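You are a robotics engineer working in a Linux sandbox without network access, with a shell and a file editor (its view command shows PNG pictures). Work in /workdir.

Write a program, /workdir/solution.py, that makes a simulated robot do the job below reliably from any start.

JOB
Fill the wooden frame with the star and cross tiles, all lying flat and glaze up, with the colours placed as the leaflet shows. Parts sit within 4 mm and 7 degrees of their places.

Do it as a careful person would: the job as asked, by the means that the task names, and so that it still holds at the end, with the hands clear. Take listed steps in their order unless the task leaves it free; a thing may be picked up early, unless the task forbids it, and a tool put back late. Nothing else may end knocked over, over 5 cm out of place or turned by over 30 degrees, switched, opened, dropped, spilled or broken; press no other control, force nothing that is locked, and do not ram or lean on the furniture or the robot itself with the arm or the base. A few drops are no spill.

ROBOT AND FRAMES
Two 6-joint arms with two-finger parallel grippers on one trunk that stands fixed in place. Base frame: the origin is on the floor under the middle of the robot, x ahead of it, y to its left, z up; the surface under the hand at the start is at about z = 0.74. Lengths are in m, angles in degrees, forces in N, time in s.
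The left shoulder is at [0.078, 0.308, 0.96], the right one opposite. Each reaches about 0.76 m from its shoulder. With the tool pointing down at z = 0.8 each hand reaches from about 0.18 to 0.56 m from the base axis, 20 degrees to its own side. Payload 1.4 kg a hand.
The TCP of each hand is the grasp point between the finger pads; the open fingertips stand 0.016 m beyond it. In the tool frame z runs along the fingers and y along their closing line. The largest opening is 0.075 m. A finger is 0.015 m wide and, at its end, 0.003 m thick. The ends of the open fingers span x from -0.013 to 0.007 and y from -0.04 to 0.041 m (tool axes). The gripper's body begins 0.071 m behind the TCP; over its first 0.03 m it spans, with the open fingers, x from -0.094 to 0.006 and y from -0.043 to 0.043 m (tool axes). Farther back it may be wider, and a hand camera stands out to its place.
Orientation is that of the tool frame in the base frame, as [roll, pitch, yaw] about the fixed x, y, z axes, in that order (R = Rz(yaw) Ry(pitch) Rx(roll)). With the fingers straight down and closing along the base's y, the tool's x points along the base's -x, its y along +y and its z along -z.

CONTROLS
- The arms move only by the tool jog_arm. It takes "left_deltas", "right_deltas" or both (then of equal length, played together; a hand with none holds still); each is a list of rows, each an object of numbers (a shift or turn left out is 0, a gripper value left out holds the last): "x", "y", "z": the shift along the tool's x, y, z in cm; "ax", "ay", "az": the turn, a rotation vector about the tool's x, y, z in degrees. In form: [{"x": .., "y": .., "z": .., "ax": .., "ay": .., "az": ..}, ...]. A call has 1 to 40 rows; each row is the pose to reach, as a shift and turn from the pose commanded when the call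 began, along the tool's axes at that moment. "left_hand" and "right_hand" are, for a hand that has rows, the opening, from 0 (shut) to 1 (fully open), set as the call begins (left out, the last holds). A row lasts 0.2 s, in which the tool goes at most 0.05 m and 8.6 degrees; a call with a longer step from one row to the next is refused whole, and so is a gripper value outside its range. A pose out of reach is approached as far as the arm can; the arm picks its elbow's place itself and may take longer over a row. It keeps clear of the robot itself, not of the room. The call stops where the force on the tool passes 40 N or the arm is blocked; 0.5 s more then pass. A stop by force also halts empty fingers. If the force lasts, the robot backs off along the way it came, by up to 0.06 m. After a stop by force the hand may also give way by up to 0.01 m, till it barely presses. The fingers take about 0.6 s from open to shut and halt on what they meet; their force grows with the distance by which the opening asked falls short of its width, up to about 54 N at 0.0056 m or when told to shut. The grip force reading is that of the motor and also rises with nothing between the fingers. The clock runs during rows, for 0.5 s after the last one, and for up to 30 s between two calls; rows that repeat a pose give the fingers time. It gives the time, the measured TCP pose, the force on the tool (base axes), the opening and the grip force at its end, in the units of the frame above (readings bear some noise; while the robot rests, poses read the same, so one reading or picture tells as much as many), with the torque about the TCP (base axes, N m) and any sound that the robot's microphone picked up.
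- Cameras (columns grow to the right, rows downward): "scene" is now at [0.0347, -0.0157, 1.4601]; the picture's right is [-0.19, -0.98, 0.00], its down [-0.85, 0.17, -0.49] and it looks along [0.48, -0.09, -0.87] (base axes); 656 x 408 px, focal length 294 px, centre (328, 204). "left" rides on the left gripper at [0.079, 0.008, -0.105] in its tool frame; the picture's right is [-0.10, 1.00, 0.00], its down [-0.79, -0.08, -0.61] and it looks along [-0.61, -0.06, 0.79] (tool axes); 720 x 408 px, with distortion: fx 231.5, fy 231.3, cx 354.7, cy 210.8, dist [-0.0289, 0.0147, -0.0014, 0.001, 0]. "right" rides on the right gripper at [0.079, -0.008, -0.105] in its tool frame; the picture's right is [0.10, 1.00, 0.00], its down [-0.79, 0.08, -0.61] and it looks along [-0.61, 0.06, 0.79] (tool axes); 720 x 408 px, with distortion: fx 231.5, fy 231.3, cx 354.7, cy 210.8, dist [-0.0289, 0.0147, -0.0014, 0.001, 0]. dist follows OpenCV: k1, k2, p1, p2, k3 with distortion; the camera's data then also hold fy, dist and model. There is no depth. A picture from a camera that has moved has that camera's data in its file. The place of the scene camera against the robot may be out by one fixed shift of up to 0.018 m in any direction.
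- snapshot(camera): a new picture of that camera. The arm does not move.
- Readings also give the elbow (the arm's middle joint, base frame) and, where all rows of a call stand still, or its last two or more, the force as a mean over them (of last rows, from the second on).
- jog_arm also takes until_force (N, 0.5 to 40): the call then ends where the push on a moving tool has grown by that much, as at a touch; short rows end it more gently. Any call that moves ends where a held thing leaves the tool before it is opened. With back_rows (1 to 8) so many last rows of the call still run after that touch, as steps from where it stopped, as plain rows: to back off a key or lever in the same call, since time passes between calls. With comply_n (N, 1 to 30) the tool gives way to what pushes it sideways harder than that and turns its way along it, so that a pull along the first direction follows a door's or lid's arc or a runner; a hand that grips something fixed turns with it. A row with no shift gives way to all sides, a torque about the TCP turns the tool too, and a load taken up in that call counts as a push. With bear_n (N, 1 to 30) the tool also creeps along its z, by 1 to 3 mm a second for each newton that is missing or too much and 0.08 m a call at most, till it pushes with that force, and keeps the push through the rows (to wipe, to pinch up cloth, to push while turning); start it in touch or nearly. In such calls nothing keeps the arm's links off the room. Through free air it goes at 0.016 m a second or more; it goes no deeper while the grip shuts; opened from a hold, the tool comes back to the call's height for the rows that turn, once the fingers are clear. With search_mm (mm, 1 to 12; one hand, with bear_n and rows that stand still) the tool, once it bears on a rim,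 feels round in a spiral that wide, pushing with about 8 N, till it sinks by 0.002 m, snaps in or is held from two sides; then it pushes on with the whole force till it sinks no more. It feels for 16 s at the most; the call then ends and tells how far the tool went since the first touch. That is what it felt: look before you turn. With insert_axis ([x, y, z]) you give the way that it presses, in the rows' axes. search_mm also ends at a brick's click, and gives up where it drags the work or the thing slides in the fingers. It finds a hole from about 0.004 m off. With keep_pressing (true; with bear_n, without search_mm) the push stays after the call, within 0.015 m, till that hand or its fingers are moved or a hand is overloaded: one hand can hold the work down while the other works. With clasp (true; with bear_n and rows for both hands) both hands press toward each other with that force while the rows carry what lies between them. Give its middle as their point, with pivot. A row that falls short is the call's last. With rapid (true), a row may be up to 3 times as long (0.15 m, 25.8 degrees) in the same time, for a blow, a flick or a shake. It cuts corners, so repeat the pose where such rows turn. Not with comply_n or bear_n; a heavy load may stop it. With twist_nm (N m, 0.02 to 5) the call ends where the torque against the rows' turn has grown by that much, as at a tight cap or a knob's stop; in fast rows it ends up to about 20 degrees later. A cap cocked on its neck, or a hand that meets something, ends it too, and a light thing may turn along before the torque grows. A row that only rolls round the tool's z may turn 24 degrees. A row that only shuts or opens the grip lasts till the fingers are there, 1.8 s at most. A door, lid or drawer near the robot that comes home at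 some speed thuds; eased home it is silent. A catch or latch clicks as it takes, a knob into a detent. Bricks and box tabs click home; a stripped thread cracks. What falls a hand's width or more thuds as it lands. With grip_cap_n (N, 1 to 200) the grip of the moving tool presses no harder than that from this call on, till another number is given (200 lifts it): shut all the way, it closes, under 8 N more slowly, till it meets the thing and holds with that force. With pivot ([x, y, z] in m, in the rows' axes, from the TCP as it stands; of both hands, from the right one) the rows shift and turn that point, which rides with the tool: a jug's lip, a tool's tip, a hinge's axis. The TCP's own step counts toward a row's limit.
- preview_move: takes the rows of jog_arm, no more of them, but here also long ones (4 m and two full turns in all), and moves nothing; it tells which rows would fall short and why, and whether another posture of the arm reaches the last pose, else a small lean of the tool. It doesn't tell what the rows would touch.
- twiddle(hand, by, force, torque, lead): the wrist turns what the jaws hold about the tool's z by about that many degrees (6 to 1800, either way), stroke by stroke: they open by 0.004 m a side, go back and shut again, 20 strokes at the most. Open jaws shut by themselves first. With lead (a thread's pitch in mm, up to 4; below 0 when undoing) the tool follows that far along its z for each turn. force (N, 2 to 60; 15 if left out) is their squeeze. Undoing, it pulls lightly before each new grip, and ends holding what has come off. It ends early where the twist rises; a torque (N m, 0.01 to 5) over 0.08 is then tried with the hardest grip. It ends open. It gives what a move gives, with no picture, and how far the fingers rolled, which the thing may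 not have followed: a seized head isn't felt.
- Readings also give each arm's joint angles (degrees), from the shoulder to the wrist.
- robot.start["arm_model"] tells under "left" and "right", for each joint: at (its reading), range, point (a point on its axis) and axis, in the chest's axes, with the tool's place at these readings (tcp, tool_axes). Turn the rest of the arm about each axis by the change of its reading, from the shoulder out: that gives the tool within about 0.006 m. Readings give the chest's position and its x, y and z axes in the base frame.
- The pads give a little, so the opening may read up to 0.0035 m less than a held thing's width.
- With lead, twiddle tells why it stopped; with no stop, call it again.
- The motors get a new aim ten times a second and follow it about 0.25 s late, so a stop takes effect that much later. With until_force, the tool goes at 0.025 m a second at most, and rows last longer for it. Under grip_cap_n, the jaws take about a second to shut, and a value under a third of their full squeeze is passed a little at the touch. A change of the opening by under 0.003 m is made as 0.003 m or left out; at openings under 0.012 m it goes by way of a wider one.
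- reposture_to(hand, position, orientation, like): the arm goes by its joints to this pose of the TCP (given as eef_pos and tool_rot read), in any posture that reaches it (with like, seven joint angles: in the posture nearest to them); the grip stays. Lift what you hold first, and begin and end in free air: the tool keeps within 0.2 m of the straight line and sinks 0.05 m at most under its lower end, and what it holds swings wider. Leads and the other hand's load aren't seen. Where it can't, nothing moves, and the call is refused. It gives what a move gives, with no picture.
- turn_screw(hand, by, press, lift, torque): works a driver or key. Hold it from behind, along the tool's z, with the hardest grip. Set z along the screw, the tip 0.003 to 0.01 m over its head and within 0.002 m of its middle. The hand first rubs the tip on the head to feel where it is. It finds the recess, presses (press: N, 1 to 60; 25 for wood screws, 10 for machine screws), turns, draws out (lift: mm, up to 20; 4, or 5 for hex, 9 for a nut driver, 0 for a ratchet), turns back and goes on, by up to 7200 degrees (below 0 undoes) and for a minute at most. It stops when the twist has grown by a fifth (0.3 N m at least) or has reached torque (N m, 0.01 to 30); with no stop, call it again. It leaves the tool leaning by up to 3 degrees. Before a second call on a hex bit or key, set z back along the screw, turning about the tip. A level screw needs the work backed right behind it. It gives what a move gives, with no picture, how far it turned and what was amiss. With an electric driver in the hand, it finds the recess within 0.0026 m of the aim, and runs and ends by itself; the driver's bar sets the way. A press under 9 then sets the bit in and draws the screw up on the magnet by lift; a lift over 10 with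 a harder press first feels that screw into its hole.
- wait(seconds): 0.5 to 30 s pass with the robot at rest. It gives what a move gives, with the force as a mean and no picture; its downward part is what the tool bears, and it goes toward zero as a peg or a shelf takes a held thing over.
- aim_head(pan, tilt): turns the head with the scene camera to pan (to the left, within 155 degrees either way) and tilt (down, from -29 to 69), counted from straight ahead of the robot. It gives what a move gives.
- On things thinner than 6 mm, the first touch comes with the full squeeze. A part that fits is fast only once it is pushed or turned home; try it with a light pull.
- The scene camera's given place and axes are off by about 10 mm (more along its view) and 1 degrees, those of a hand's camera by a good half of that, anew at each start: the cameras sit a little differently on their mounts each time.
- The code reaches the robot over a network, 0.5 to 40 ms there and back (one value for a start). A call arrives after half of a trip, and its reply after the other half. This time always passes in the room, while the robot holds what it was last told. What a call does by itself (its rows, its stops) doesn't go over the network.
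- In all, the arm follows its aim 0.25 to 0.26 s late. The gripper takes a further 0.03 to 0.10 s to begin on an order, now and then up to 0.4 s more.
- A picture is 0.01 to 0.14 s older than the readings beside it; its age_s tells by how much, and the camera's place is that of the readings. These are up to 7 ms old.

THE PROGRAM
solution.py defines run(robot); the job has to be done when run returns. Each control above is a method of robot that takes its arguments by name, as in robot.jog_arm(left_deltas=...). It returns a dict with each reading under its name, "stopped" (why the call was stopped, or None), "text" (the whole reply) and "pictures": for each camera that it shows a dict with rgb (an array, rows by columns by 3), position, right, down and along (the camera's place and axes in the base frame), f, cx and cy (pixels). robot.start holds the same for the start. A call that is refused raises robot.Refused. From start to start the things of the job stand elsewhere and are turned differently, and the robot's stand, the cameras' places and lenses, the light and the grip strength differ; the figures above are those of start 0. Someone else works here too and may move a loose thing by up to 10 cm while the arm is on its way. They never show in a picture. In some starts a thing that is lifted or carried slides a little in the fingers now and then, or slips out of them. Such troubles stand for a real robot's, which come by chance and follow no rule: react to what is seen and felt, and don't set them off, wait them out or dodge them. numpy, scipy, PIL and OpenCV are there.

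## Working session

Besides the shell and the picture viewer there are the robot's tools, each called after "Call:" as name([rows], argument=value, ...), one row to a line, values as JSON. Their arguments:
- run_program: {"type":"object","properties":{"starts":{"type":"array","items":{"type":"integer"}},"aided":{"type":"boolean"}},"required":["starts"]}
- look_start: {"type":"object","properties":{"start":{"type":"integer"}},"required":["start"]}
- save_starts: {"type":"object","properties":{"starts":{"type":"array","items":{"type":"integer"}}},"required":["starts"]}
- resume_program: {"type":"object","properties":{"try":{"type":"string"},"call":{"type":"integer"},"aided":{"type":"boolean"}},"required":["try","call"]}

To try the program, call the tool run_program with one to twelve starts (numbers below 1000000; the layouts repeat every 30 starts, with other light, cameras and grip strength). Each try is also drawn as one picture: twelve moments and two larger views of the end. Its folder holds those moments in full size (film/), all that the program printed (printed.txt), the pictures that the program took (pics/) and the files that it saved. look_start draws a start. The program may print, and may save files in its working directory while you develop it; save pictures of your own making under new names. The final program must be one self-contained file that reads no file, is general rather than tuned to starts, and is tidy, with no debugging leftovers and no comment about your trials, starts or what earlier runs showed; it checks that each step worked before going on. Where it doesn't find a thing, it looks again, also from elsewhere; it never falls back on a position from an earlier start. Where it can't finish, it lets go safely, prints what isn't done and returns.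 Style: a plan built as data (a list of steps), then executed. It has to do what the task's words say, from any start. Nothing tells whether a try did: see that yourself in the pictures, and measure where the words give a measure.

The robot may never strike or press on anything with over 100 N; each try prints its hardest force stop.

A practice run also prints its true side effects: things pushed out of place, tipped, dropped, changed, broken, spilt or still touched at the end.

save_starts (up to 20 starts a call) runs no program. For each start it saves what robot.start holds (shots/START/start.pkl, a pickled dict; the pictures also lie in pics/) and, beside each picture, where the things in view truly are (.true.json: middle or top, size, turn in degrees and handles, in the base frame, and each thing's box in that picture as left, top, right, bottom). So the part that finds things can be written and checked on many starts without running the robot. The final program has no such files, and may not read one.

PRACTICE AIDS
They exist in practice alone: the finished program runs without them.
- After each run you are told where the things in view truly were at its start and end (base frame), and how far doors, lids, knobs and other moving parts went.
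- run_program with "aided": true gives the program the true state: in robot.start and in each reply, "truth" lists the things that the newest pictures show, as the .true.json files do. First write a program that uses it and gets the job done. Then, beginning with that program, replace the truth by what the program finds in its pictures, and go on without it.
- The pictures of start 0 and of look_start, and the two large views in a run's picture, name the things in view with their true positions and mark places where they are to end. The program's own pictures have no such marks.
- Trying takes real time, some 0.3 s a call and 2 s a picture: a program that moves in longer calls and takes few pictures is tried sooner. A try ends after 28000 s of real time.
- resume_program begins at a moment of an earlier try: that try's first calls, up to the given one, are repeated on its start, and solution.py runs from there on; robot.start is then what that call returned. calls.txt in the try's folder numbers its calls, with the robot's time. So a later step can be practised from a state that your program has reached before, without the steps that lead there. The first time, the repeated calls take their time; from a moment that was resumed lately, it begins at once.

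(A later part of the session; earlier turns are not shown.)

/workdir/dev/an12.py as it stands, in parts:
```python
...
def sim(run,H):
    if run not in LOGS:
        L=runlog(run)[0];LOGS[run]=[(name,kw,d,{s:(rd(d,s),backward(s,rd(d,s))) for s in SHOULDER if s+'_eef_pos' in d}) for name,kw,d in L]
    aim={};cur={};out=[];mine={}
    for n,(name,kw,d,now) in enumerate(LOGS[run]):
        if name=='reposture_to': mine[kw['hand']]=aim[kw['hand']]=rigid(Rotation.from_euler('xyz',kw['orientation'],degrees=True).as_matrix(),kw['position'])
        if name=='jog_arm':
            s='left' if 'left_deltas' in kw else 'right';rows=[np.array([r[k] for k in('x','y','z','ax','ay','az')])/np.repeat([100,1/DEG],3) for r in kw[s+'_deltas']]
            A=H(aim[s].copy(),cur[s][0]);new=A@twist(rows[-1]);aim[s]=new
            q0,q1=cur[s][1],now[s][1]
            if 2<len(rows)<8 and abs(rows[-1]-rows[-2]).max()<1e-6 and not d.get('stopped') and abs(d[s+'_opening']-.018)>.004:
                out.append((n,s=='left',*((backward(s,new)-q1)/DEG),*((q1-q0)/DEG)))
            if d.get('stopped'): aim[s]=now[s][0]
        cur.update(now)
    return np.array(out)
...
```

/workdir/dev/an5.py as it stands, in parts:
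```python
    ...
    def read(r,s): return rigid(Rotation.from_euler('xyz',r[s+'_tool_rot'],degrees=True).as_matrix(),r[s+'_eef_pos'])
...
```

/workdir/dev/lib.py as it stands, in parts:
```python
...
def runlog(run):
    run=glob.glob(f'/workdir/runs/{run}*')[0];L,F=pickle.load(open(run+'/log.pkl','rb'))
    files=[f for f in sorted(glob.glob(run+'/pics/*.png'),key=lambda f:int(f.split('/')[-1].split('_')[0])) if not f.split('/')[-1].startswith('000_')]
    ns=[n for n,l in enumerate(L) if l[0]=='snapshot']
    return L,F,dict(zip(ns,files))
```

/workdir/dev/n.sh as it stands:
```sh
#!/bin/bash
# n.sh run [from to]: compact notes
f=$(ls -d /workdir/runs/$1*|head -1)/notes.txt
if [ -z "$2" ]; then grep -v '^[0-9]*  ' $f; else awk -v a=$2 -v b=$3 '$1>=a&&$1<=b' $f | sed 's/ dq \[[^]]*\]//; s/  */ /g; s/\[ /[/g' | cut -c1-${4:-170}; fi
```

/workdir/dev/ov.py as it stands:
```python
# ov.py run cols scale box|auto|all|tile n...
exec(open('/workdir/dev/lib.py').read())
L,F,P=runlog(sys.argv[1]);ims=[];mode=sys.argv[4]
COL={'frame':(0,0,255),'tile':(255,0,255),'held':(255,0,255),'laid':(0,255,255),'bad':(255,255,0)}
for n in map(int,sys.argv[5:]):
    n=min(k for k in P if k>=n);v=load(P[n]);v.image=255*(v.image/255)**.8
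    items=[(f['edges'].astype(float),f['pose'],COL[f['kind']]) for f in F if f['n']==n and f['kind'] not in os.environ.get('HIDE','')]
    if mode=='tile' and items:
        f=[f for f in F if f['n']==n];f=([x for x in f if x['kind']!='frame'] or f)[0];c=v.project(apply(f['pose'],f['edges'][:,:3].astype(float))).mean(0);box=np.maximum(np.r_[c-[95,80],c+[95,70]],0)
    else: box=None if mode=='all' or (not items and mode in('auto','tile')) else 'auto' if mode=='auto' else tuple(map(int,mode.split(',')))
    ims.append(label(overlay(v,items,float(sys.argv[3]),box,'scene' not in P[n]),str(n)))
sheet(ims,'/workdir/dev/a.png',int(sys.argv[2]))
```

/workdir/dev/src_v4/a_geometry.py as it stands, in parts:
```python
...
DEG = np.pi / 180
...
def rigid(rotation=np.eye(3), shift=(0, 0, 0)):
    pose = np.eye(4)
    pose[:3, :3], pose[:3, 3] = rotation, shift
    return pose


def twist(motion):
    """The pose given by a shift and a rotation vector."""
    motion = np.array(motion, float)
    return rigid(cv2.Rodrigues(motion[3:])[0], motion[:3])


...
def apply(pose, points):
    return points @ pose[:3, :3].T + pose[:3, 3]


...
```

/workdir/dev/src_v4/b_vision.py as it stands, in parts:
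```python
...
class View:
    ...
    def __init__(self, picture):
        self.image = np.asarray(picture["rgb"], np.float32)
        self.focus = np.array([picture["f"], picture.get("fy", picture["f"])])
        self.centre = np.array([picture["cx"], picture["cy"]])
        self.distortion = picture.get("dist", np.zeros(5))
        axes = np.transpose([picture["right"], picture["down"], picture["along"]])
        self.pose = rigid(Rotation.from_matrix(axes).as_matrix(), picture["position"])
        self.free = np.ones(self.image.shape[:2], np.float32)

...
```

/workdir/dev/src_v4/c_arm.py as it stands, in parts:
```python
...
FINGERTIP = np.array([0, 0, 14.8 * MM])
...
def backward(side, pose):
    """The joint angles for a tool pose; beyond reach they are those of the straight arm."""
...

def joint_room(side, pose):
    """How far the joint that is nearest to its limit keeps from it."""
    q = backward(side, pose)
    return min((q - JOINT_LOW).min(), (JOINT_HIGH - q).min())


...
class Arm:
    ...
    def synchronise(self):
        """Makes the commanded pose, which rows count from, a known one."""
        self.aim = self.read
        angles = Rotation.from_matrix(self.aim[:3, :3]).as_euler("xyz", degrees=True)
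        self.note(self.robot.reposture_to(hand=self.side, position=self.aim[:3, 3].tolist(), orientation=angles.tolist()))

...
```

```bash
cd /workdir; dev/n.sh 023_start24 382 398 170 | cut -c1-150|grep -v spot;  dev/n.sh 023_start24 440 462 170 | cut -c1-150|grep -v spot; rm -f dev/a.png; HIDE=frame python3 dev/ov.py 023_start24 3 2.5 230,130,480,360 391 393 395 459 461 477
```

```text
382 frame (364 -4 775.0 -2.6) sc 0.64 seen 0.83 
382 MEASURE cross (0 32 0.0 0.0) [-0.5 1.8 0.0 0.0 0.0 -0.6] T[-2.4 2.0 -0.5 0.0] sc 0.75
382 ROUTE 7.4
382 PICK right cross teal (665 -293 758.1 82.3) tilt 40 w 45 op 65 cost 2.1 q [-4 67 55 26 65 -34]
386 move r 8 want [0.9 1.9 5.6 -7.6 -0.1 0.3] err [0.1 -0.0 -0.3 0.2 0.1 0.1] rtz [1.0 1.2 1.7] bias [-0.1 -0.0 0.2 -0.1 -0.0 -0.1]
387 tile (663 -283 759.0 83.0) sc 0.75 seen 1.00 OFF [0.6 -0.8 14.1 -0.2 0.2 0.4]
388 move r 3 want [0.0 1.6 0.0 -1.1 0.2 0.3] err [-0.1 -0.1 -0.1 0.0 -0.1 0.1] rtz [0.6 -0.4 1.4] bias [-0.1 -0.0 0.2 -0.1 0.0 -0.1]
389 tile (662 -284 758.9 82.8) sc 0.68 seen 1.00 OFF [1.0 -0.0 1.5 0.3 0.2 0.2]
390 move r 3 want [0.2 0.0 0.0 0.1 1.0 -0.1] err [-0.1 0.1 0.1 -0.2 -0.0 -0.0] rtz [-0.1 -0.7 -1.0] bias [-0.0 -0.0 0.2 -0.0 0.0 -0.1]
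391 tile (662 -283 758.9 83.1) sc 0.70 seen 1.00 OFF [-2.1 0.0 -0.6 0.3 1.2 -0.5]
392 move r 3 want [0.0 0.0 0.0 -0.1 -0.7 -0.1] err [-0.1 0.1 -0.1 0.0 0.2 -0.0] rtz [0.2 -1.3 -0.6] bias [-0.0 -0.0 0.2 -0.0 -0.0 -0.1]
393 tile (662 -284 758.9 82.9) sc 0.68 seen 1.00 OFF [-0.7 0.3 -0.5 0.2 0.9 0.1]
395 TROUBLE in see_held the tile is not in the hand sc 0.68
396 move r 8 want [0.0 0.0 0.0 0.0 0.0 0.0] err [-0.0 -0.0 -0.0 0.1 0.0 0.1] rtz [-0.1 -0.1 0.4] bias [-0.0 -0.0 0.2 -0.0 -0.0 -0.1]
440 ROUTE 8.4
440 PICK right cross teal (678 -287 763.1 79.7) tilt 40 w 45 op 65 cost 2.5 q [-3 70 48 29 67 -31]
444 move r 8 want [-0.1 -2.1 14.7 -14.3 -0.2 0.3] err [-0.1 0.6 -0.3 0.3 -0.1 0.1] rtz [-1.6 -1.1 -5.1] bias [0.1 -0.3 0.2 -0.2 0.0 -0.0]
445 tile (666 -290 760.0 79.7) sc 0.70 seen 1.00 OFF [1.3 4.9 5.3 -0.2 0.0 -0.1]
446 move r 3 want [-0.2 1.1 -3.3 2.5 -0.2 -0.2] err [0.1 -0.6 1.3 -0.9 0.1 0.1] rtz [-1.7 1.1 -0.6] bias [0.0 -0.0 -0.5 0.3 -0.0 -0.1]
447 tile (667 -290 760.0 80.1) sc 0.73 seen 1.00 OFF [0.7 2.0 11.2 -0.4 -0.2 -0.3]
448 move r 3 want [0.0 1.4 0.0 -1.5 0.2 -0.5] err [0.1 -0.2 -0.8 0.0 0.1 0.2] rtz [4.8 0.8 6.9] bias [0.0 0.0 0.2 0.3 -0.0 -0.2]
449 tile (666 -290 759.9 79.9) sc 0.71 seen 1.00 OFF [0.7 -4.6 6.9 -1.7 0.0 -0.1]
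450 move r 3 want [0.0 0.5 0.0 0.8 0.0 -0.1] err [0.0 0.0 0.5 -0.2 -0.0 -0.1] rtz [-1.9 0.3 -2.8] bias [0.0 0.0 -0.3 0.3 -0.0 -0.1]
451 tile (667 -290 760.1 79.6) sc 0.69 seen 1.00 OFF [-0.5 2.1 -2.8 -0.3 0.3 0.5]
452 move r 3 want [-0.4 0.0 0.0 -0.7 -1.3 1.0] err [0.1 -0.0 0.1 0.5 0.2 -0.2] rtz [-2.3 0.6 -1.4] bias [-0.1 0.0 -0.3 0.1 -0.1 -0.0]
453 tile (666 -291 760.3 79.4) sc 0.69 seen 1.00 OFF [2.2 2.1 -2.4 0.1 -0.8 0.4]
454 move r 3 want [0.0 -0.3 0.0 -0.1 0.8 -0.0] err [0.1 0.2 -0.2 -0.1 0.0 0.0] rtz [0.6 0.5 -0.9] bias [-0.1 -0.1 0.1 0.1 -0.1 -0.0]
455 tile (666 -290 760.9 79.7) sc 0.68 seen 1.00 OFF [-0.2 0.4 -2.0 -0.3 -0.2 -0.3]
456 move r 3 want [0.0 -0.2 0.0 0.1 -0.1 -0.3] err [0.0 0.2 0.0 -0.1 -0.2 -0.0] rtz [-0.4 0.8 -1.8] bias [-0.1 -0.2 0.1 0.2 -0.0 -0.0]
457 tile (666 -290 760.9 80.2) sc 0.67 seen 1.00 OFF [-0.2 0.5 -1.5 -0.6 -0.2 -0.3]
458 move r 3 want [-0.3 0.0 0.0 -0.2 -0.9 -0.1] err [0.0 0.1 -0.1 0.1 0.3 -0.1] rtz [0.1 -0.5 -0.6] bias [-0.1 -0.2 0.1 0.1 -0.2 0.0]
459 tile (667 -290 760.8 79.6) sc 0.70 seen 1.00 OFF [0.2 0.4 -0.6 -0.7 -0.8 0.7]
461 TROUBLE in see_held the tile is not in the hand sc 0.70
462 move r 8 want [0.0 0.0 0.0 0.0 0.0 0.0] err [0.1 0.1 -0.2 0.1 -0.0 0.0] rtz [0.2 1.2 0.1] bias [-0.1 -0.2 0.1 0.1 -0.2 0.0]
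```

View /workdir/dev/a.png

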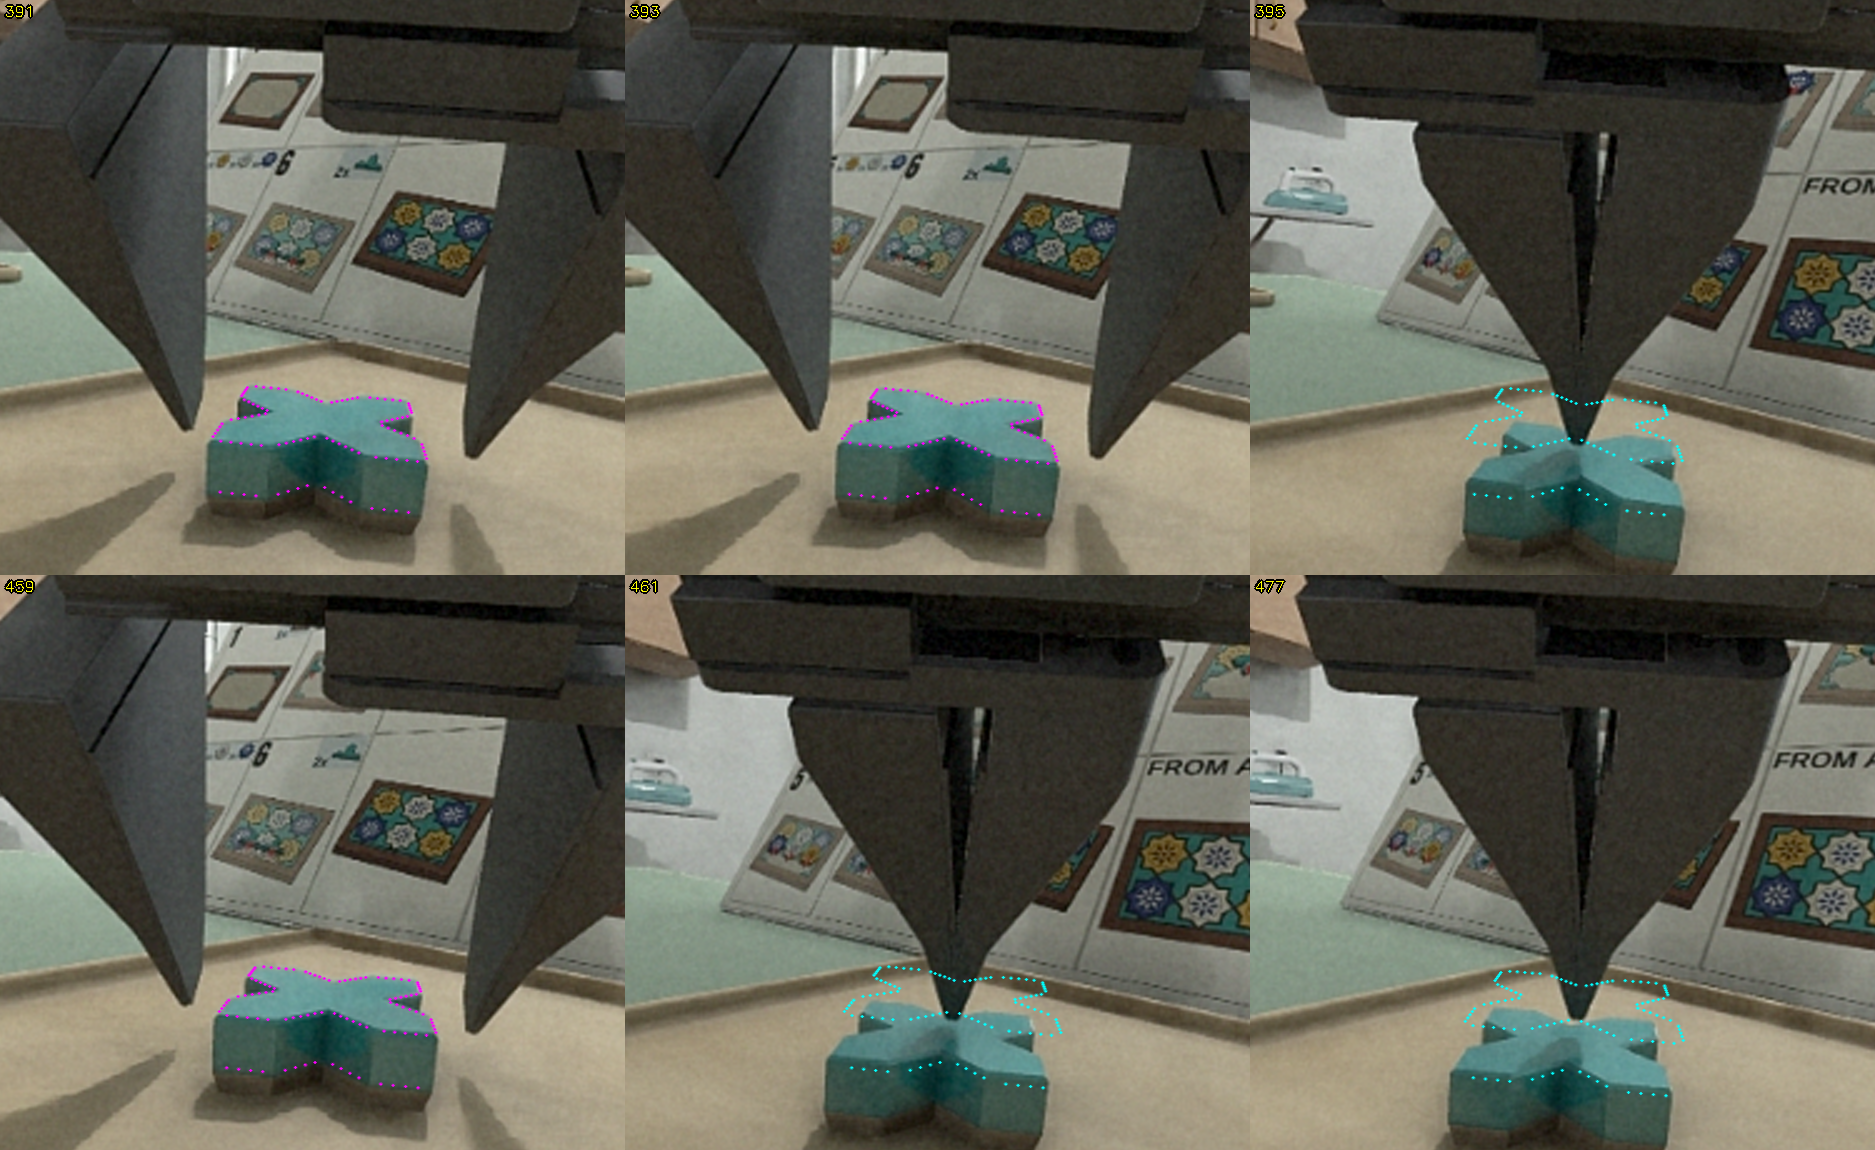

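```bash
cd /workdir; cat > dev/an15.py <<'E'
exec(open('/workdir/dev/lib.py').read())
L,F,P=runlog(sys.argv[1]);side=sys.argv[2]
for n in range(int(sys.argv[3]),int(sys.argv[4])+1):
    name,kw,d=L[n]
    if name=='snapshot':
        for f in F:
            if f['n']==n and f['kind']=='frame':
                t=inv(f['pose'])@inv(f['cam']);print('     tip in frame',apply(t,FINGERTIP)*1e3,'axis',t[:3,2],'yax',t[:3,1])
        continue
    fr=[t for t in d.get('truth',[]) or [] if t['name']=='tile frame']
    print(n,name[:3],len(kw.get(side+'_deltas',[])),np.round(d[side+'_eef_pos'],4).tolist(),d[side+'_opening'],d[side+'_grasp_force'],d[side+'_ft_force'],(fr[0]['centre'],fr[0]['yaw'],fr[0].get('tilt')) if fr else '')
E
python3 dev/an15.py 023_start24 right 29 33;python3 dev/an15.py 023_start24 right 49 54;python3 dev/an15.py 023_start24 right 104 114; dev/n.sh 023_start4 22 75 120 | grep -v ' move' | head -32
```

```text
29 jog 18 [0.5451, -0.0385, 0.7777] 0.04 0.1 [-2.6, -0.6, 0.8] ([0.616, -0.014, 0.757], -96.0, 0)
     tip in frame [-72.4  -30.54 -10.5 ] axis [ 0.01  0.57 -0.82] yax [-1.    0.01 -0.01]
31 jog 4 [0.5444, -0.0384, 0.777] 0.0176 50.6 [-2.5, -1.3, 2.2] ([0.616, -0.014, 0.757], -96.0, 0)
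     tip in frame [-73.41 -31.13 -11.36] axis [ 0.01  0.56 -0.83] yax [-1.    0.   -0.01]
33 jog 8 [0.439, -0.0469, 0.7627] 0.0 39.3 [0.7, 0.2, -1.4] ([0.59, -0.023, 0.757], -100.0, 0)
     tip in frame [-73.86 -31.38 -11.56] axis [-0.01  0.42 -0.91] yax [-1.    0.    0.01]
50 jog 4 [0.5165, -0.0407, 0.7785] 0.0176 51.1 [-2.1, -1.3, 3.9] ([0.59, -0.023, 0.757], -100.0, 0)
     tip in frame [-73.3  -31.33 -11.64] axis [-0.01  0.42 -0.91] yax [-1.    0.    0.01]
52 jog 7 [0.4763, -0.04, 0.7805] 0.0185 51.4 [9.5, 1.0, 0.1] ([0.557, -0.027, 0.757], -102.0, 0)
     tip in frame [-73.56 -33.08  -9.57] axis [ 0.14  0.49 -0.86] yax [-0.99 -0.01 -0.16]
54 jog 10 [0.3721, -0.0518, 0.7621] 0.0 38.9 [-1.4, -0.5, 1.2] ([0.545, -0.028, 0.757], -103.0, 0)
     tip in frame [-73.43   1.   -11.93] axis [-0.02  0.42 -0.91] yax [-1.   -0.    0.02]
105 jog 4 [0.4779, -0.0094, 0.779] 0.0176 50.6 [-0.3, -1.1, 2.1] ([0.545, -0.028, 0.757], -103.0, 0)
     tip in frame [-73.33   1.23 -11.93] axis [-0.01  0.42 -0.91] yax [-1.   -0.    0.02]
107 jog 6 [0.4429, -0.0106, 0.7798] 0.0182 50.5 [7.5, 0.6, 0.0] ([0.516, -0.029, 0.757], -102.0, 0)
     tip in frame [-73.32   0.37 -11.27] axis [ 0.1   0.49 -0.87] yax [-0.99  0.   -0.12]
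109 jog 9 [0.3216, -0.0224, 0.7796] 0.0183 50.7 [7.5, 0.8, -0.4] ([0.396, -0.032, 0.757], -99.0, 0)
     tip in frame [-73.36  -4.1  -10.61] axis [ 0.13  0.48 -0.87] yax [-0.99  0.   -0.14]
111 jog 4 [0.2857, -0.0231, 0.7809] 0.0183 50.8 [8.4, 0.9, 1.1] ([0.361, -0.031, 0.757], -99.0, 0)
     tip in frame [-73.45  -4.84  -9.69] axis [ 0.15  0.48 -0.87] yax [-0.99  0.   -0.16]
113 jog 4 [0.2671, -0.0214, 0.7822] 0.0185 51.2 [12.1, -0.6, -0.5] ([0.344, -0.031, 0.758], -99.0, 0)
114 rep 0 [0.2668, -0.0222, 0.7829] 0.0182 50.7 [1.2, -0.8, -1.0] ([0.339, -0.03, 0.757], -99.0, 0)
22 SURVEY (499 81 775.0 -1.5)
22 WORK PLACE (335 1 775.0 -8.0)
24 frame (502 79 775.0 -2.2) sc 0.74 seen 0.65 
26 frame (502 79 775.0 -1.9) sc 0.76 seen 0.66 
28 frame (502 80 775.0 -2.0) sc 0.76 seen 0.67 
30 frame (502 79 775.0 -2.0) sc 0.74 seen 0.55 
32 frame (502 79 775.0 -2.0) sc 0.76 seen 0.45 
34 frame (491 76 775.0 -3.7) sc 0.79 seen 0.53 
36 frame (393 60 775.0 -10.0) sc 0.73 seen 0.55 
37 !!! stopped in row 5 (left hand): the held thing left the tool; the commanded pose is now the measured one []
37 !!! text ['stopped in row 5 (left hand): the held thing left the tool; the commanded pose is now the measured one']
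45 SURVEY (362 56 775.0 -6.9)
45 WORK PLACE (335 6 775.0 -8.0)
47 spot 7 sw(506 304 761.9 5.3) sw(511 481 763.7 11.3) sb(422 306 760.2 -1.8) sb(426 485 762.0 18.2) sy(510 393 761.6 24
50 spot 13 ht(367 -278 763.8 69.0) ht(358 -176 763.2 4.6) ct(540 -221 765.2 79.5) ht(443 -360 760.9 174.7) ht(453 -268 7
53 spot 13 sw(514 484 764.7 11.6) sw(509 306 762.7 5.5) sy(511 395 763.6 24.4) sy(426 397 760.6 37.5) ct(614 345 758.2 1
56 spot 14 ht(444 -165 765.0 -95.4) ht(453 -265 765.4 -170.3) ct(542 -219 769.3 79.9) sw(514 484 764.7 11.6) sw(509 306 
56 ROUTE 3.3
56 PICK right half teal (367 -278 763.8 69.0) tilt 25 w 31 op 51 cost 0.7 q [10 18 138 2 103 29]
58 spot 14 ht(455 -170 765.7 -96.4) ht(374 -279 766.4 68.4) ht(362 -360 765.1 -9.7) ht(367 -177 766.7 3.2) ht(458 -271 7
60 tile (374 -279 766.4 68.1) sc 0.63 seen 1.00 OFF [1.3 -2.5 12.2 -0.3 0.6 0.5]
62 tile (373 -278 766.4 69.0) sc 0.58 seen 1.00 OFF [-0.5 -2.7 -1.9 0.2 1.4 -1.2]
64 tile (373 -279 766.5 69.0) sc 0.65 seen 1.00 OFF [2.1 0.1 2.1 0.0 -0.0 0.3]
66 tile (373 -280 765.7 69.1) sc 0.67 seen 1.00 OFF [0.7 0.8 0.7 0.2 0.5 0.0]
68 held [0.0 -0.5 -0.5 -0.7 -0.9 -0.3] sc 0.58 seen 0.69 op 29.5 
69 INSERT (64 32 0.0 180.0) aside [-1.0 -0.0] q [43 59 60 40 76 -35]
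71 held [0.5 -0.1 -0.6 -0.4 -0.0 0.0] sc 0.52 seen 0.69 op 29.5 
71 frame (332 71 775.0 -6.4) sc 0.69 seen 0.58 OFF [-68.9 12.9 38.1 0.8 1.1 -3.0] miss 72.0 T[-68.1 11.8 36.5 1.0]
73 held [0.3 0.0 -0.6 -0.9 -0.2 0.9] sc 0.53 seen 0.70 op 29.5 
73 frame (331 70 775.0 -6.7) sc 0.84 seen 0.44 OFF [-1.8 -1.3 34.5 0.5 -0.4 1.4] miss 2.7 T[-2.1 -0.3 35.5 1.0]
75 held [0.4 0.0 -0.6 -0.5 -0.6 1.1] sc 0.44 seen 0.70 op 29.5 
75 frame (331 70 775.0 -6.8) sc 0.76 seen 0.46 OFF [-3.7 0.3 23.8 0.9 0.1 0.1] miss 3.8 T[-4.4 1.5 24.5 1.0]
```

```bash
cd /workdir; dev/n.sh 023_start24 64 89 170 | grep move | cut -c1-150; python3 dev/an15.py 023_start24 right 64 89 | grep tip | cut -c1-45; dev/n.sh 023_start4 | awk '$1>75' | cut -c1-130 | grep -v 'SEAT\|ROUTE'
```

```text
65 move l 8 want [-0.5 2.9 2.8 -7.0 1.8 2.5] err [0.1 2.3 -5.3 2.6 -0.3 -0.4] rtz [6.4 1.5 3.1] bias [-0.0 -1.2 2.0 -1.3 0.1 0.2]
67 move l 3 want [0.0 0.6 0.0 0.8 0.4 0.4] err [0.1 0.3 -1.4 0.6 -0.3 -0.1] rtz [3.1 1.9 3.7] bias [-0.0 -1.3 2.0 -1.6 0.3 0.3]
69 move l 8 want [-0.1 -2.1 9.6 -8.1 0.0 -0.0] err [-0.0 0.9 -2.1 0.0 -0.2 -0.1] rtz [8.0 0.3 2.1] bias [-0.0 -1.8 2.0 -1.6 0.3 0.3]
71 move l 3 want [0.0 0.0 0.0 1.1 0.1 -0.0] err [0.2 0.2 -1.3 0.2 -0.0 0.0] rtz [5.0 1.6 4.4] bias [-0.3 -2.0 2.0 -1.8 0.3 0.3]
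73 move l 3 want [0.0 0.6 0.0 0.7 0.0 -0.1] err [-0.1 -0.1 -2.2 0.7 -0.0 -0.0] rtz [8.3 -1.0 11.0] bias [-0.3 -1.9 2.0 -2.0 0.3 0.3]
75 move l 3 want [0.0 1.3 0.0 1.0 -0.0 0.1] err [-0.1 -0.6 -1.9 -0.2 -0.1 0.2] rtz [12.6 -0.3 14.6] bias [-0.3 -1.6 2.0 -1.9 0.3 0.2]
77 move l 3 want [0.0 1.6 0.0 1.6 -0.0 -0.1] err [-0.0 -0.1 -3.1 0.2 0.1 -0.1] rtz [14.5 -0.6 14.9] bias [-0.3 -1.6 2.0 -2.0 0.3 0.3]
79 move l 8 want [-0.0 -2.8 8.9 -4.4 -0.1 -0.0] err [0.1 0.6 -3.4 -0.0 -0.1 0.1] rtz [15.9 0.9 10.7] bias [-0.3 -1.9 2.0 -2.0 0.3 0.3]
81 move l 3 want [0.0 0.9 0.0 2.3 0.0 -0.0] err [-0.0 -0.3 -1.5 -0.3 0.1 -0.0] rtz [9.9 -0.6 10.0] bias [-0.3 -1.7 2.0 -1.8 0.3 0.3]
83 move l 3 want [0.0 1.2 0.0 1.4 0.0 -0.1] err [-0.0 0.3 -2.2 0.6 -0.0 0.1] rtz [7.0 -0.2 6.8] bias [-0.3 -1.9 2.0 -2.0 0.3 0.2]
85 move l 3 want [0.0 0.7 0.0 0.9 -0.1 -0.0] err [-0.1 -0.2 -2.1 -0.0 -0.2 -0.0] rtz [11.1 -0.0 11.6] bias [-0.3 -1.8 2.0 -2.0 0.5 0.3]
87 move l 3 want [0.0 -3.0 8.6 -4.6 0.2 -0.0] err [-0.0 -0.2 -1.8 -1.0 0.3 0.1] rtz [14.7 -1.0 11.1] bias [-0.3 -1.7 2.0 -1.5 0.3 0.3]
89 move l 3 want [0.0 1.0 0.0 2.0 -0.3 -0.1] err [-0.0 -0.2 -1.6 -0.1 -0.3 0.1] rtz [9.5 0.7 9.6] bias [-0.3 -1.6 2.0 -1.5 0.5 0.2]
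     tip in frame [-80.98  13.47  46.54] axis
     tip in frame [-67.9   -0.97  12.11] axis
     tip in frame [-70.34  -0.45  10.5 ] axis
     tip in frame [-68.6   -1.85 -12.56] axis
     tip in frame [-68.7   -1.87  -8.02] axis
     tip in frame [-65.3   -3.42  -1.04] axis
     tip in frame [-61.85  -4.82   1.66] axis
     tip in frame [-60.06  -5.83   1.86] axis
     tip in frame [-60.97  -5.11  -3.77] axis
     tip in frame [-63.78  -3.97  -1.9 ] axis
     tip in frame [-67.38  -2.81  -6.54] axis
     tip in frame [-62.77  -4.2   -1.33] axis
     tip in frame [-62.21  -5.61  -3.72] axis
85 MEASURE half (64 32 0.0 180.0) [-0.5  0.8  0.0  0.0  0.0 -0.6]  T[-0.3  0.9 -0.5  0.0] sc 0.75
88 SURVEY (362 56 775.0 -7.0)
88 WORK PLACE (335 6 775.0 -8.0)
88 PICK right half teal (362 -360 765.1 -9.7) tilt 5 w 31 op 51 cost 0.8 q [-16  28 120  32  95  84]
99 INSERT (64 -32 0.0 180.0) aside [-1.0 -0.0] q [ 49  56  67  54  88 -35]
120 MEASURE half (64 -32 0.0 180.0) [ 0.1  1.3  0.0  0.0  0.0 -0.6]  T[ 0.9  1.4 -0.5  0.0] sc 0.75
120 PICK right half teal (455 -170 765.7 -96.4) tilt 25 w 31 op 51 cost 0.6 q [ 18  32 114  11 100  23]
135 INSERT (0 96 0.0 -90.0) aside [-0.0 -1.0] q [ 62  63  53  55 114  68]
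151 MEASURE half (0 96 0.0 -90.0) [-0.3  0.9  0.0  0.0  0.0 -0.0]  T[-0.2  0.2 -0.5  0.0] sc 0.51 0.61
151 PICK left star yellow (426 397 760.6 37.5) tilt 5 w 55 op 75 cost 0.1 q [15 41 98 36 90  0]
161 INSERT (32 64 0.0 0.0) aside [-0.0 -1.0] q [-28  34 106  35  90   0]
181 MEASURE star (32 64 0.0 0.0) [ 0.8  0.5  0.0  0.0  0.0 -0.4]  T[ 0.3  0.2 -0.5  0.0] sc 0.86
181 PICK left star white (509 306 762.7 5.5) tilt 5 w 55 op 75 cost 0.2 q [ 0 55 71 49 91 17]
192 INSERT (32 0 0.0 0.0) aside [-1.0 -1.0] q [-35  48  82  46  90  -7]
206 MEASURE star (32 0 0.0 0.0) [ 0.2 -0.8  0.0  0.0  0.0 -0.1]  T[ 0.1 -0.1 -0.5  0.0] sc 0.90
206 PICK left star blue (429 489 760.1 18.9) tilt 10 w 55 op 75 cost 0.1 q [ 27  43  93  34  88 -14]
215 INSERT (32 -64 0.0 -45.0) aside [-2.5 -1.3] q [-42  50  77  43  88 -14]
233 MEASURE star (32 -64 0.0 -45.0) [ 1.1  0.9  0.0  0.0  0.0 -0.9]  T[-0.5  0.4 -0.5  0.0] sc 0.65 0.64
233 PICK right half teal (367 -177 766.7 3.2) tilt 5 w 18 op 38 cost 0.6 q [ 20  35 107  33  91  16]
245 INSERT (0 -96 0.0 90.0) aside [-1.3  0.7] q [ 45  44  88  43  86 -38]
261 MEASURE half (0 -96 0.0 90.0) [-4.0 -2.0  9.8 -1.3 -0.8 -1.1]  T[ 0.8  0.3 -0.5  0.0] sc 0.53 0.70
263 MEASURE half (0 -96 0.0 90.0) [ 0.2 -0.8  0.0  0.0  0.0 -1.0]  T[ 0.8  0.3 -0.5  0.0] sc 0.61 0.59
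263 PICK right cross teal (539 -221 759.8 78.5) tilt 10 w 45 op 65 cost 0.2 q [ 10  59  64  48  86 -23]
274 INSERT (0 32 0.0 90.0) aside [-1.3  0.2] q [55 54 70 47 92 15]
296 MEASURE cross (0 32 0.0 90.0) [ 0.6  0.9  0.0  0.0  0.0 -1.4]  T[ 1.0  1.0 -0.5  0.0] sc 0.47 0.53
296 PICK left cross teal (614 345 758.2 18.3) tilt 25 w 45 op 65 cost 0.9 q [  7  64  56  39 103  31]
308 INSERT (0 -32 0.0 0.0) aside [-1.3 -0.5] q [-46  25 123   7  92   5]
322 MEASURE cross (0 -32 0.0 0.0) [ 1.4 -1.2  0.0  0.0  0.0  0.4]  T[-2.3  1.6 -0.5  0.0] sc 0.46 0.58
322 PICK left star blue (422 308 764.5 -1.1) tilt 5 w 55 op 75 cost 0.1 q [  3  37 103  34  88 -19]
331 INSERT (-32 64 0.0 -45.0) aside [-1.3 -0.0] q [-32  31 112  32  90  -3]
353 MEASURE star (-32 64 0.0 -45.0) [-0.1 -0.2  0.0  0.0  0.0 -0.2]  T[-1.1  0.9 -0.5  0.0] sc 0.57 0.68
353 PICK left star white (514 484 764.7 11.6) tilt 10 w 55 op 75 cost 0.2 q [ 22  59  62  49  88 -12]
366 INSERT (-32 0 0.0 -45.0) aside [-2.5  0.2] q [-40  33 108  29  89 -10]
384 MEASURE star (-32 0 0.0 -45.0) [-0.8 -0.7  0.0  0.0  0.0 -0.1]  T[-0.8 -0.8 -0.5  0.0] sc 0.90
384 PICK left star yellow (517 397 764.8 24.6) tilt 5 w 55 op 75 cost 0.3 q [11 59 62 53 91  9]
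395 INSERT (-32 -64 0.0 0.0) aside [-0.3  0.2] q [-47  44  88  43  89 -18]
415 MEASURE star (-32 -64 0.0 0.0) [-0.2 -0.7  0.0  0.0  0.0  0.1]  T[-0.3 -0.2 -0.5  0.0] sc 0.78
415 PICK right half teal (448 -268 764.2 -169.5) tilt 10 w 31 op 51 cost 0.7 q [  3  36 106  37 100  82]
427 INSERT (-64 32 0.0 0.0) aside [-0.3  0.7] q [ 57  55  68  49  85 -27]
429 TROUBLE in see_frame the frame is not where it was sc 0.27
431 SET DOWN (439 -265 762.1 -170.3)
437 PICK right half teal (430 -360 759.3 176.0) tilt 15 w 31 op 51 cost 0.9 q [ -9  34 111  34 105  85]
452 INSERT (-64 32 0.0 0.0) aside [-0.3  0.7] q [ 56  50  76  41  82 -27]
475 MEASURE half (-64 32 0.0 0.0) [-0.2 -1.3  0.0  0.0  0.0 -0.2]  T[-0.0  0.3 -0.5  0.0] sc 0.63 0.68
475 PICK right half teal (439 -265 762.1 -170.3) tilt 5 w 31 op 51 cost 0.7 q [  1  35 108  36  95  81]
486 INSERT (-64 -32 0.0 0.0) aside [ 0.2 -0.5] q [ 61  42  93  41  88 -23]
END real time 968 clock 804.9 calls 515
```

```bash
cd /workdir; python3 - <<'E'
exec(open('/workdir/dev/lib.py').read())
L,F,P=runlog('023_start24')
for n in range(61,80,1):
    name,kw,d=L[n]
    if name!='jog_arm': continue
    r=rigid(Rotation.from_euler('xyz',d['left_tool_rot'],degrees=True).as_matrix(),d['left_eef_pos'])
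    print(n,d['left_joint angles'],backward('left',r)/DEG,d['left_ft_force'],d['left_opening'],[l for l in d['text'].split('\n') if 'left' in l and ':' in l and not l.startswith('left_')][:2])
E
rm -f dev/a.png; python3 dev/ov.py 023_start4 2 1.3 all 429 322 296 454
```

```text
63 [37.6, 61.9, 0.0, 41.9, 70.4, 79.6, -67.2] [-37.59  61.98  41.83  70.45 100.41  67.15] [-3.6, 3.3, -0.3] 0.04 ["left joints allow a turn about the tool's z of: [50.0, -20.0]"]
65 [38.1, 66.7, 0.0, 40.4, 65.5, 78.1, -69.3] [-38.08  66.88  39.93  65.82 101.92  69.32] [0.3, 0.1, 0.2] 0.04 ["left joints allow a turn about the tool's z of: [40.0, -20.0]"]
67 [38.0, 67.4, 0.0, 39.3, 66.8, 77.9, -69.6] [-37.97  67.34  39.46  66.66 102.12  69.6 ] [0.2, 0.6, 0.8] 0.04 ["left joints allow a turn about the tool's z of: [40.0, -10.0]"]
69 [38.1, 65.9, 0.0, 47.1, 58.5, 78.0, -69.5] [-38.09  65.99  47.01  58.64 102.01  69.56] [3.4, -1.9, 0.1] 0.04 ["left joints allow a turn about the tool's z of: [40.0, -40.0]"]
71 [37.9, 66.0, 0.0, 46.0, 59.9, 77.9, -69.5] [-37.94  65.97  46.09  59.77 102.07  69.55] [-0.7, 0.1, -1.0] 0.04 ["left joints allow a turn about the tool's z of: [40.0, -30.0]"]
73 [38.0, 66.4, 0.0, 44.0, 61.1, 77.8, -69.5] [-38.04  66.39  43.92  61.15 102.15  69.46] [-2.5, 2.5, 0.3] 0.04 ["left joints allow a turn about the tool's z of: [40.0, -30.0]"]
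75 [38.1, 67.0, 0.0, 42.3, 61.8, 77.8, -69.8] [-38.09  66.93  42.33  61.76 102.12  69.7 ] [-2.1, 1.6, 0.1] 0.04 ["left joints allow a turn about the tool's z of: [40.0, -20.0]"]
77 [38.1, 68.3, 0.0, 39.6, 63.3, 77.9, -69.5] [-38.12  68.45  39.29  63.52 102.19  69.53] [0.5, -0.6, 1.1] 0.04 ["left joints allow a turn about the tool's z of: [40.0, -20.0]"]
79 [38.1, 65.8, 0.0, 45.5, 58.6, 78.2, -69.6] [-38.11  65.9   45.44  58.71 101.88  69.57] [3.3, -2.4, 0.8] 0.04 ["left joints allow a turn about the tool's z of: [40.0, -30.0]"]
```

View /workdir/dev/a.png

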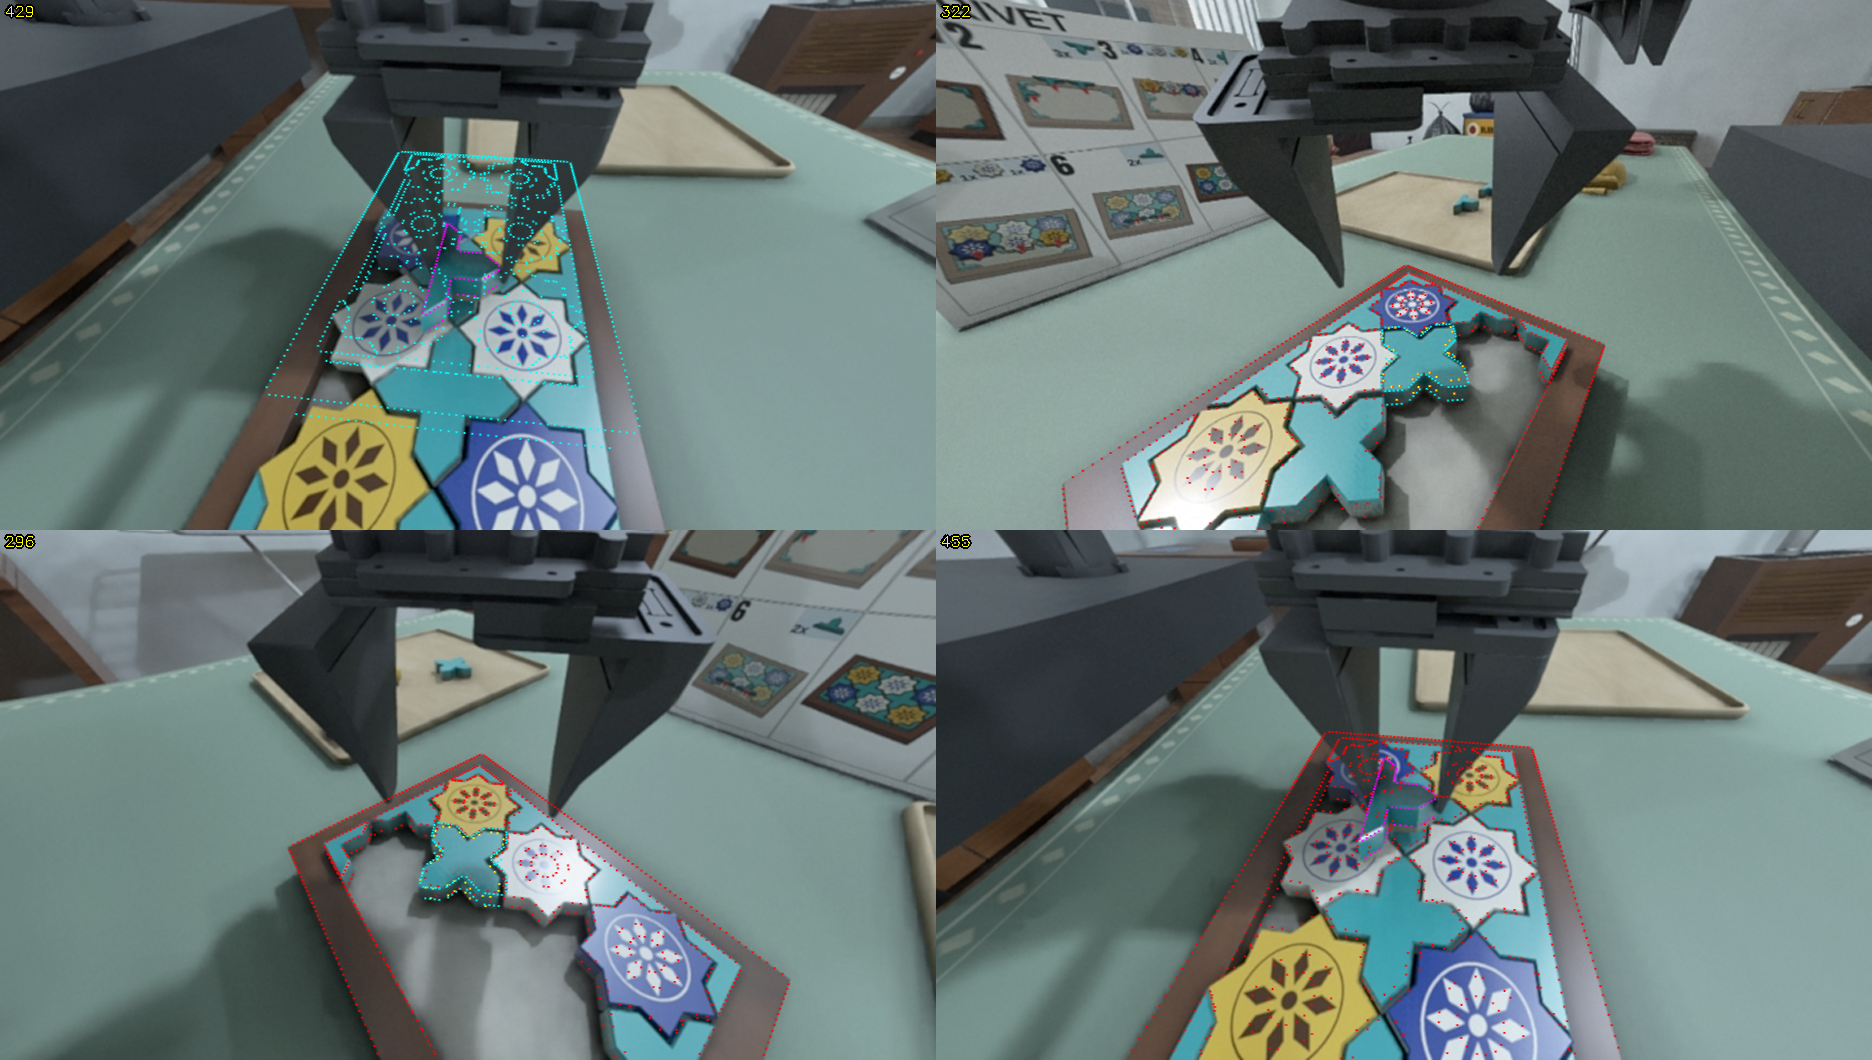

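```bash
cd /workdir; python3 - <<'E'
exec(open('/workdir/dev/lib.py').read())
L,F,P=runlog('023_start24')
def pose(d,s): return rigid(Rotation.from_euler('xyz',d[s+'_tool_rot'],degrees=True).as_matrix(),d[s+'_eef_pos'])
aim=None
for n in range(1,92):
    name,kw,d=L[n]
    if name=='reposture_to' and kw['hand']=='left': aim=rigid(Rotation.from_euler('xyz',kw['orientation'],degrees=True).as_matrix(),kw['position'])
    elif name=='jog_arm' and 'left_deltas' in kw:
        r=kw['left_deltas'][-1];aim=aim@twist(np.array([r[k] for k in('x','y','z','ax','ay','az')])/np.repeat([100,1/DEG],3))
    elif not(name in('jog_arm','reposture_to') and d.get('stopped') or name=='reposture_to'): continue
    print(n,name[:3],[k for k in kw if 'deltas' in k] or kw.get('hand'),'q-cmd',(backward('left',pose(d,'left'))-backward('left',aim))/DEG,'xyz',(pose(d,'left')-aim)[:3,3]*1e3,d.get('stopped'))
print(L[63][2]['text'])
E
```

```text
1 rep left q-cmd [ 0.02 -0.04  0.04 -0.   -0.    0.02] xyz [-0.2  0.   0. ] None
2 rep right q-cmd [ 0.02 -0.04  0.04 -0.   -0.    0.02] xyz [-0.2  0.   0. ] None
3 jog ['left_deltas'] q-cmd [-0.59  1.07 -0.84  0.73 -0.7   0.93] xyz [ 0.68  0.74 -0.59] None
7 jog ['left_deltas'] q-cmd [ 0.3  -1.34  1.34  0.43  0.67 -0.66] xyz [-6.17  2.78  2.89] None
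8 jog ['left_deltas'] q-cmd [ 0.31 -1.35  1.33  0.32  0.74 -0.63] xyz [-5.77  2.48  3.09] None
10 jog ['left_deltas'] q-cmd [ 0.3  -1.32  1.29  0.33  0.74 -0.64] xyz [-5.67  2.38  3.09] None
13 jog ['left_deltas'] q-cmd [-0.79 -0.9   1.15 -0.72  0.68 -1.23] xyz [ 1.48 -6.45 -1.41] None
33 jog ['right_deltas'] q-cmd [-0.46 -0.54  0.43 -0.31  0.55 -0.9 ] xyz [ 1.78 -3.85  0.09] stopped in row 8 (right hand): the held thing left the tool; the commanded pose is now the measured one
34 rep right q-cmd [-0.56 -0.52  0.41 -0.37  0.67 -1.  ] xyz [ 2.58 -4.35 -0.01] None
54 jog ['right_deltas'] q-cmd [-0.6  -0.53  0.45 -0.4   0.67 -0.94] xyz [ 2.58 -4.45 -0.11] stopped in row 4 (right hand): the held thing left the tool; the commanded pose is now the measured one
55 rep right q-cmd [-0.6  -0.53  0.45 -0.4   0.67 -0.94] xyz [ 2.58 -4.45 -0.11] None
63 jog ['left_deltas'] q-cmd [ 0.53  0.5  -3.86  1.74 -1.07 -1.03] xyz [10.67  1.3  13.  ] None
65 jog ['left_deltas'] q-cmd [ 0.5   0.83 -5.81  3.16 -1.01 -1.02] xyz [12.88 -0.9  18.73] None
67 jog ['left_deltas'] q-cmd [ 0.16  0.12 -3.66  1.24 -1.13 -0.96] xyz [11.21 -2.96 15.4 ] None
69 jog ['left_deltas'] q-cmd [ 0.44  3.54 -4.8   2.31 -0.56 -0.41] xyz [ 6.03  2.43 -9.66] None
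71 jog ['left_deltas'] q-cmd [ 0.19  2.74 -3.49  1.24 -1.05 -0.28] xyz [ 5.8   1.56 -8.23] None
73 jog ['left_deltas'] q-cmd [ 0.21  0.64 -4.25  1.84 -1.05  0.32] xyz [12.03 -2.96 13.61] None
75 jog ['left_deltas'] q-cmd [ 0.26  0.05 -3.87  1.2  -0.52 -0.76] xyz [12.47 -5.02 17.3 ] None
77 jog ['left_deltas'] q-cmd [ 0.28  0.27 -5.09  1.49 -0.39  0.29] xyz [15.92 -7.66 20.8 ] None
79 jog ['left_deltas'] q-cmd [ 0.36  3.51 -5.73  2.54  0.34 -0.21] xyz [ 6.9  -2.5  -5.13] None
81 jog ['left_deltas'] q-cmd [ 0.29  0.25 -3.52  1.13 -0.1   0.31] xyz [11.2  -4.97 13.83] None
83 jog ['left_deltas'] q-cmd [ 0.29  0.74 -4.17  1.89 -0.21  0.4 ] xyz [10.14 -3.67 12.19] None
85 jog ['left_deltas'] q-cmd [ 0.24  0.4  -4.12  1.44  0.18  0.32] xyz [10.92 -6.37 15.13] None
87 jog ['left_deltas'] q-cmd [ 0.33  2.94 -4.14  1.58 -0.94 -0.2 ] xyz [ 7.51  1.45 -7.09] None
89 jog ['left_deltas'] q-cmd [ 0.29  0.17 -3.64  0.93  0.08  0.4 ] xyz [12.39 -6.59 15.13] None
90 jog ['left_deltas'] q-cmd [ 0.32  1.28 -4.53  2.12 -0.25 -0.19] xyz [ 9.16 -2.53  9.41] None
91 jog ['left_deltas'] q-cmd [ 0.29  1.09 -4.95  2.23 -0.32 -0.24] xyz [10.66 -3.83 13.11] None
clock: 103.3
left_eef_pos: [0.4723, -0.005, 0.8384]
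left_tool_rot: [178.7, 11.8, 74.6]
left_ft_force: [-3.6, 3.3, -0.3]
left_mean force: [-3.31, 2.44, -0.45]
left_ft_torque: [0.02, -0.04, 0.04]
left_opening: 0.04
left_grasp_force: 0.0
left_joint angles: [37.6, 61.9, 0.0, 41.9, 70.4, 79.6, -67.2]
left_elbow: [0.26, 0.146, 1.084]
right_eef_pos: [0.2343, -0.4638, 0.9319]
right_tool_rot: [-178.2, -0.6, 157.2]
right_ft_force: [-1.4, 0.1, 0.2]
right_mean force: [-1.24, 1.12, -0.74]
right_ft_torque: [0.0, -0.04, 0.04]
right_opening: 0.075
right_grasp_force: 0.0
right_joint angles: [-39.0, 3.1, 0.0, 112.5, 64.5, 91.9, -16.2]
right_elbow: [0.087, -0.322, 1.2241]
left joints allow a turn about the tool's z of: [50.0, -20.0]
chest position: [-0.0001, 0.0, 0.9602]
chest axes: [[1.0, 0.0, 0.0], [0.0, 1.0, 0.0], [0.0, 0.0, 1.0]]
head pan, tilt: [0.0, 61.9]
```

```bash
cd /workdir; grep -n "strain(\|\.side\|\.frame\b\|GRIPS\|all_grasps\|pickups(\|insertion(\|joint_room" src/d_plan.py src/e_job.py dev/debug.py | cut -c1-60 | wc -l; python3 - <<'E'
import re
def sub(a,b):
    global s
    assert s.count(a)>=1,a
    s=s.replace(a,b)
p='src/a_geometry.py';s=open(p).read()
a=s.index('\n\ndef joint_room(');s=s[:a]
open(p,'w').write(s)
print(s[-300:])
E
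sed -n 1,12p src/c_arm.py; tail -12 src/a_geometry.py
```

```text
85


# ---------------------------------------------------------------- the arms

SHOULDER = {"left": np.array([0.06, 0.3, 0.96]), "right": np.array([0.06, -0.3, 0.96])}
UPPER_ARM, FOREARM, WRIST = 0.264, (0.245, 0.06), 0.074
HAND = np.array([0.044, 0, 0.1663])
DOWN = turn("y", np.pi)
JOINT_LOW = np.array([-120, -80, 34, -83, 20, -112]) * DEG
JOINT_HIGH = np.array([120, 110, 165, 83, 160, 112]) * DEG
FRICTION = np.array([0.42, 1.5, 0.55, 0.52, 0.72, 0.6]) * DEG      # by how much each joint trails its command
FAST, SLOW, CREEP = 36 * MM, 8 * MM, 3 * MM                         # steps from row to row
    return Shape([Tile(kind, colour, np.eye(4)).prism(2 * MM)])


def frame_prisms(laid, base=np.eye(4)):
    """The frame with its fixed corner pieces and the tiles that lie in it."""
    corners = [Tile("corner", "teal", planar(x, y, k * np.pi / 2)) for k, (x, y) in enumerate(rectangle(2 * S, 3 * S))]
    return [Prism(apply(base, raised(rectangle(*OUTER), RIM)), FRAME_TOP + RIM - TABLE, "wood", 3 * MM),
            Prism(apply(base, raised(rectangle(*INNER), RIM)[::-1]), THICK + RIM - 0.4 * MM, "wood", 3.5 * MM),
            *(corner.prism(2.5 * MM, base) for corner in corners), *(tile.prism(4 * MM, base) for tile in laid)]


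EMPTY_FRAME, FIXED_PARTS = Shape(frame_prisms([])), len(frame_prisms([]))Traceback (most recent call last):
  File "<stdin>", line 7, in <module>
ValueError: substring not found
```

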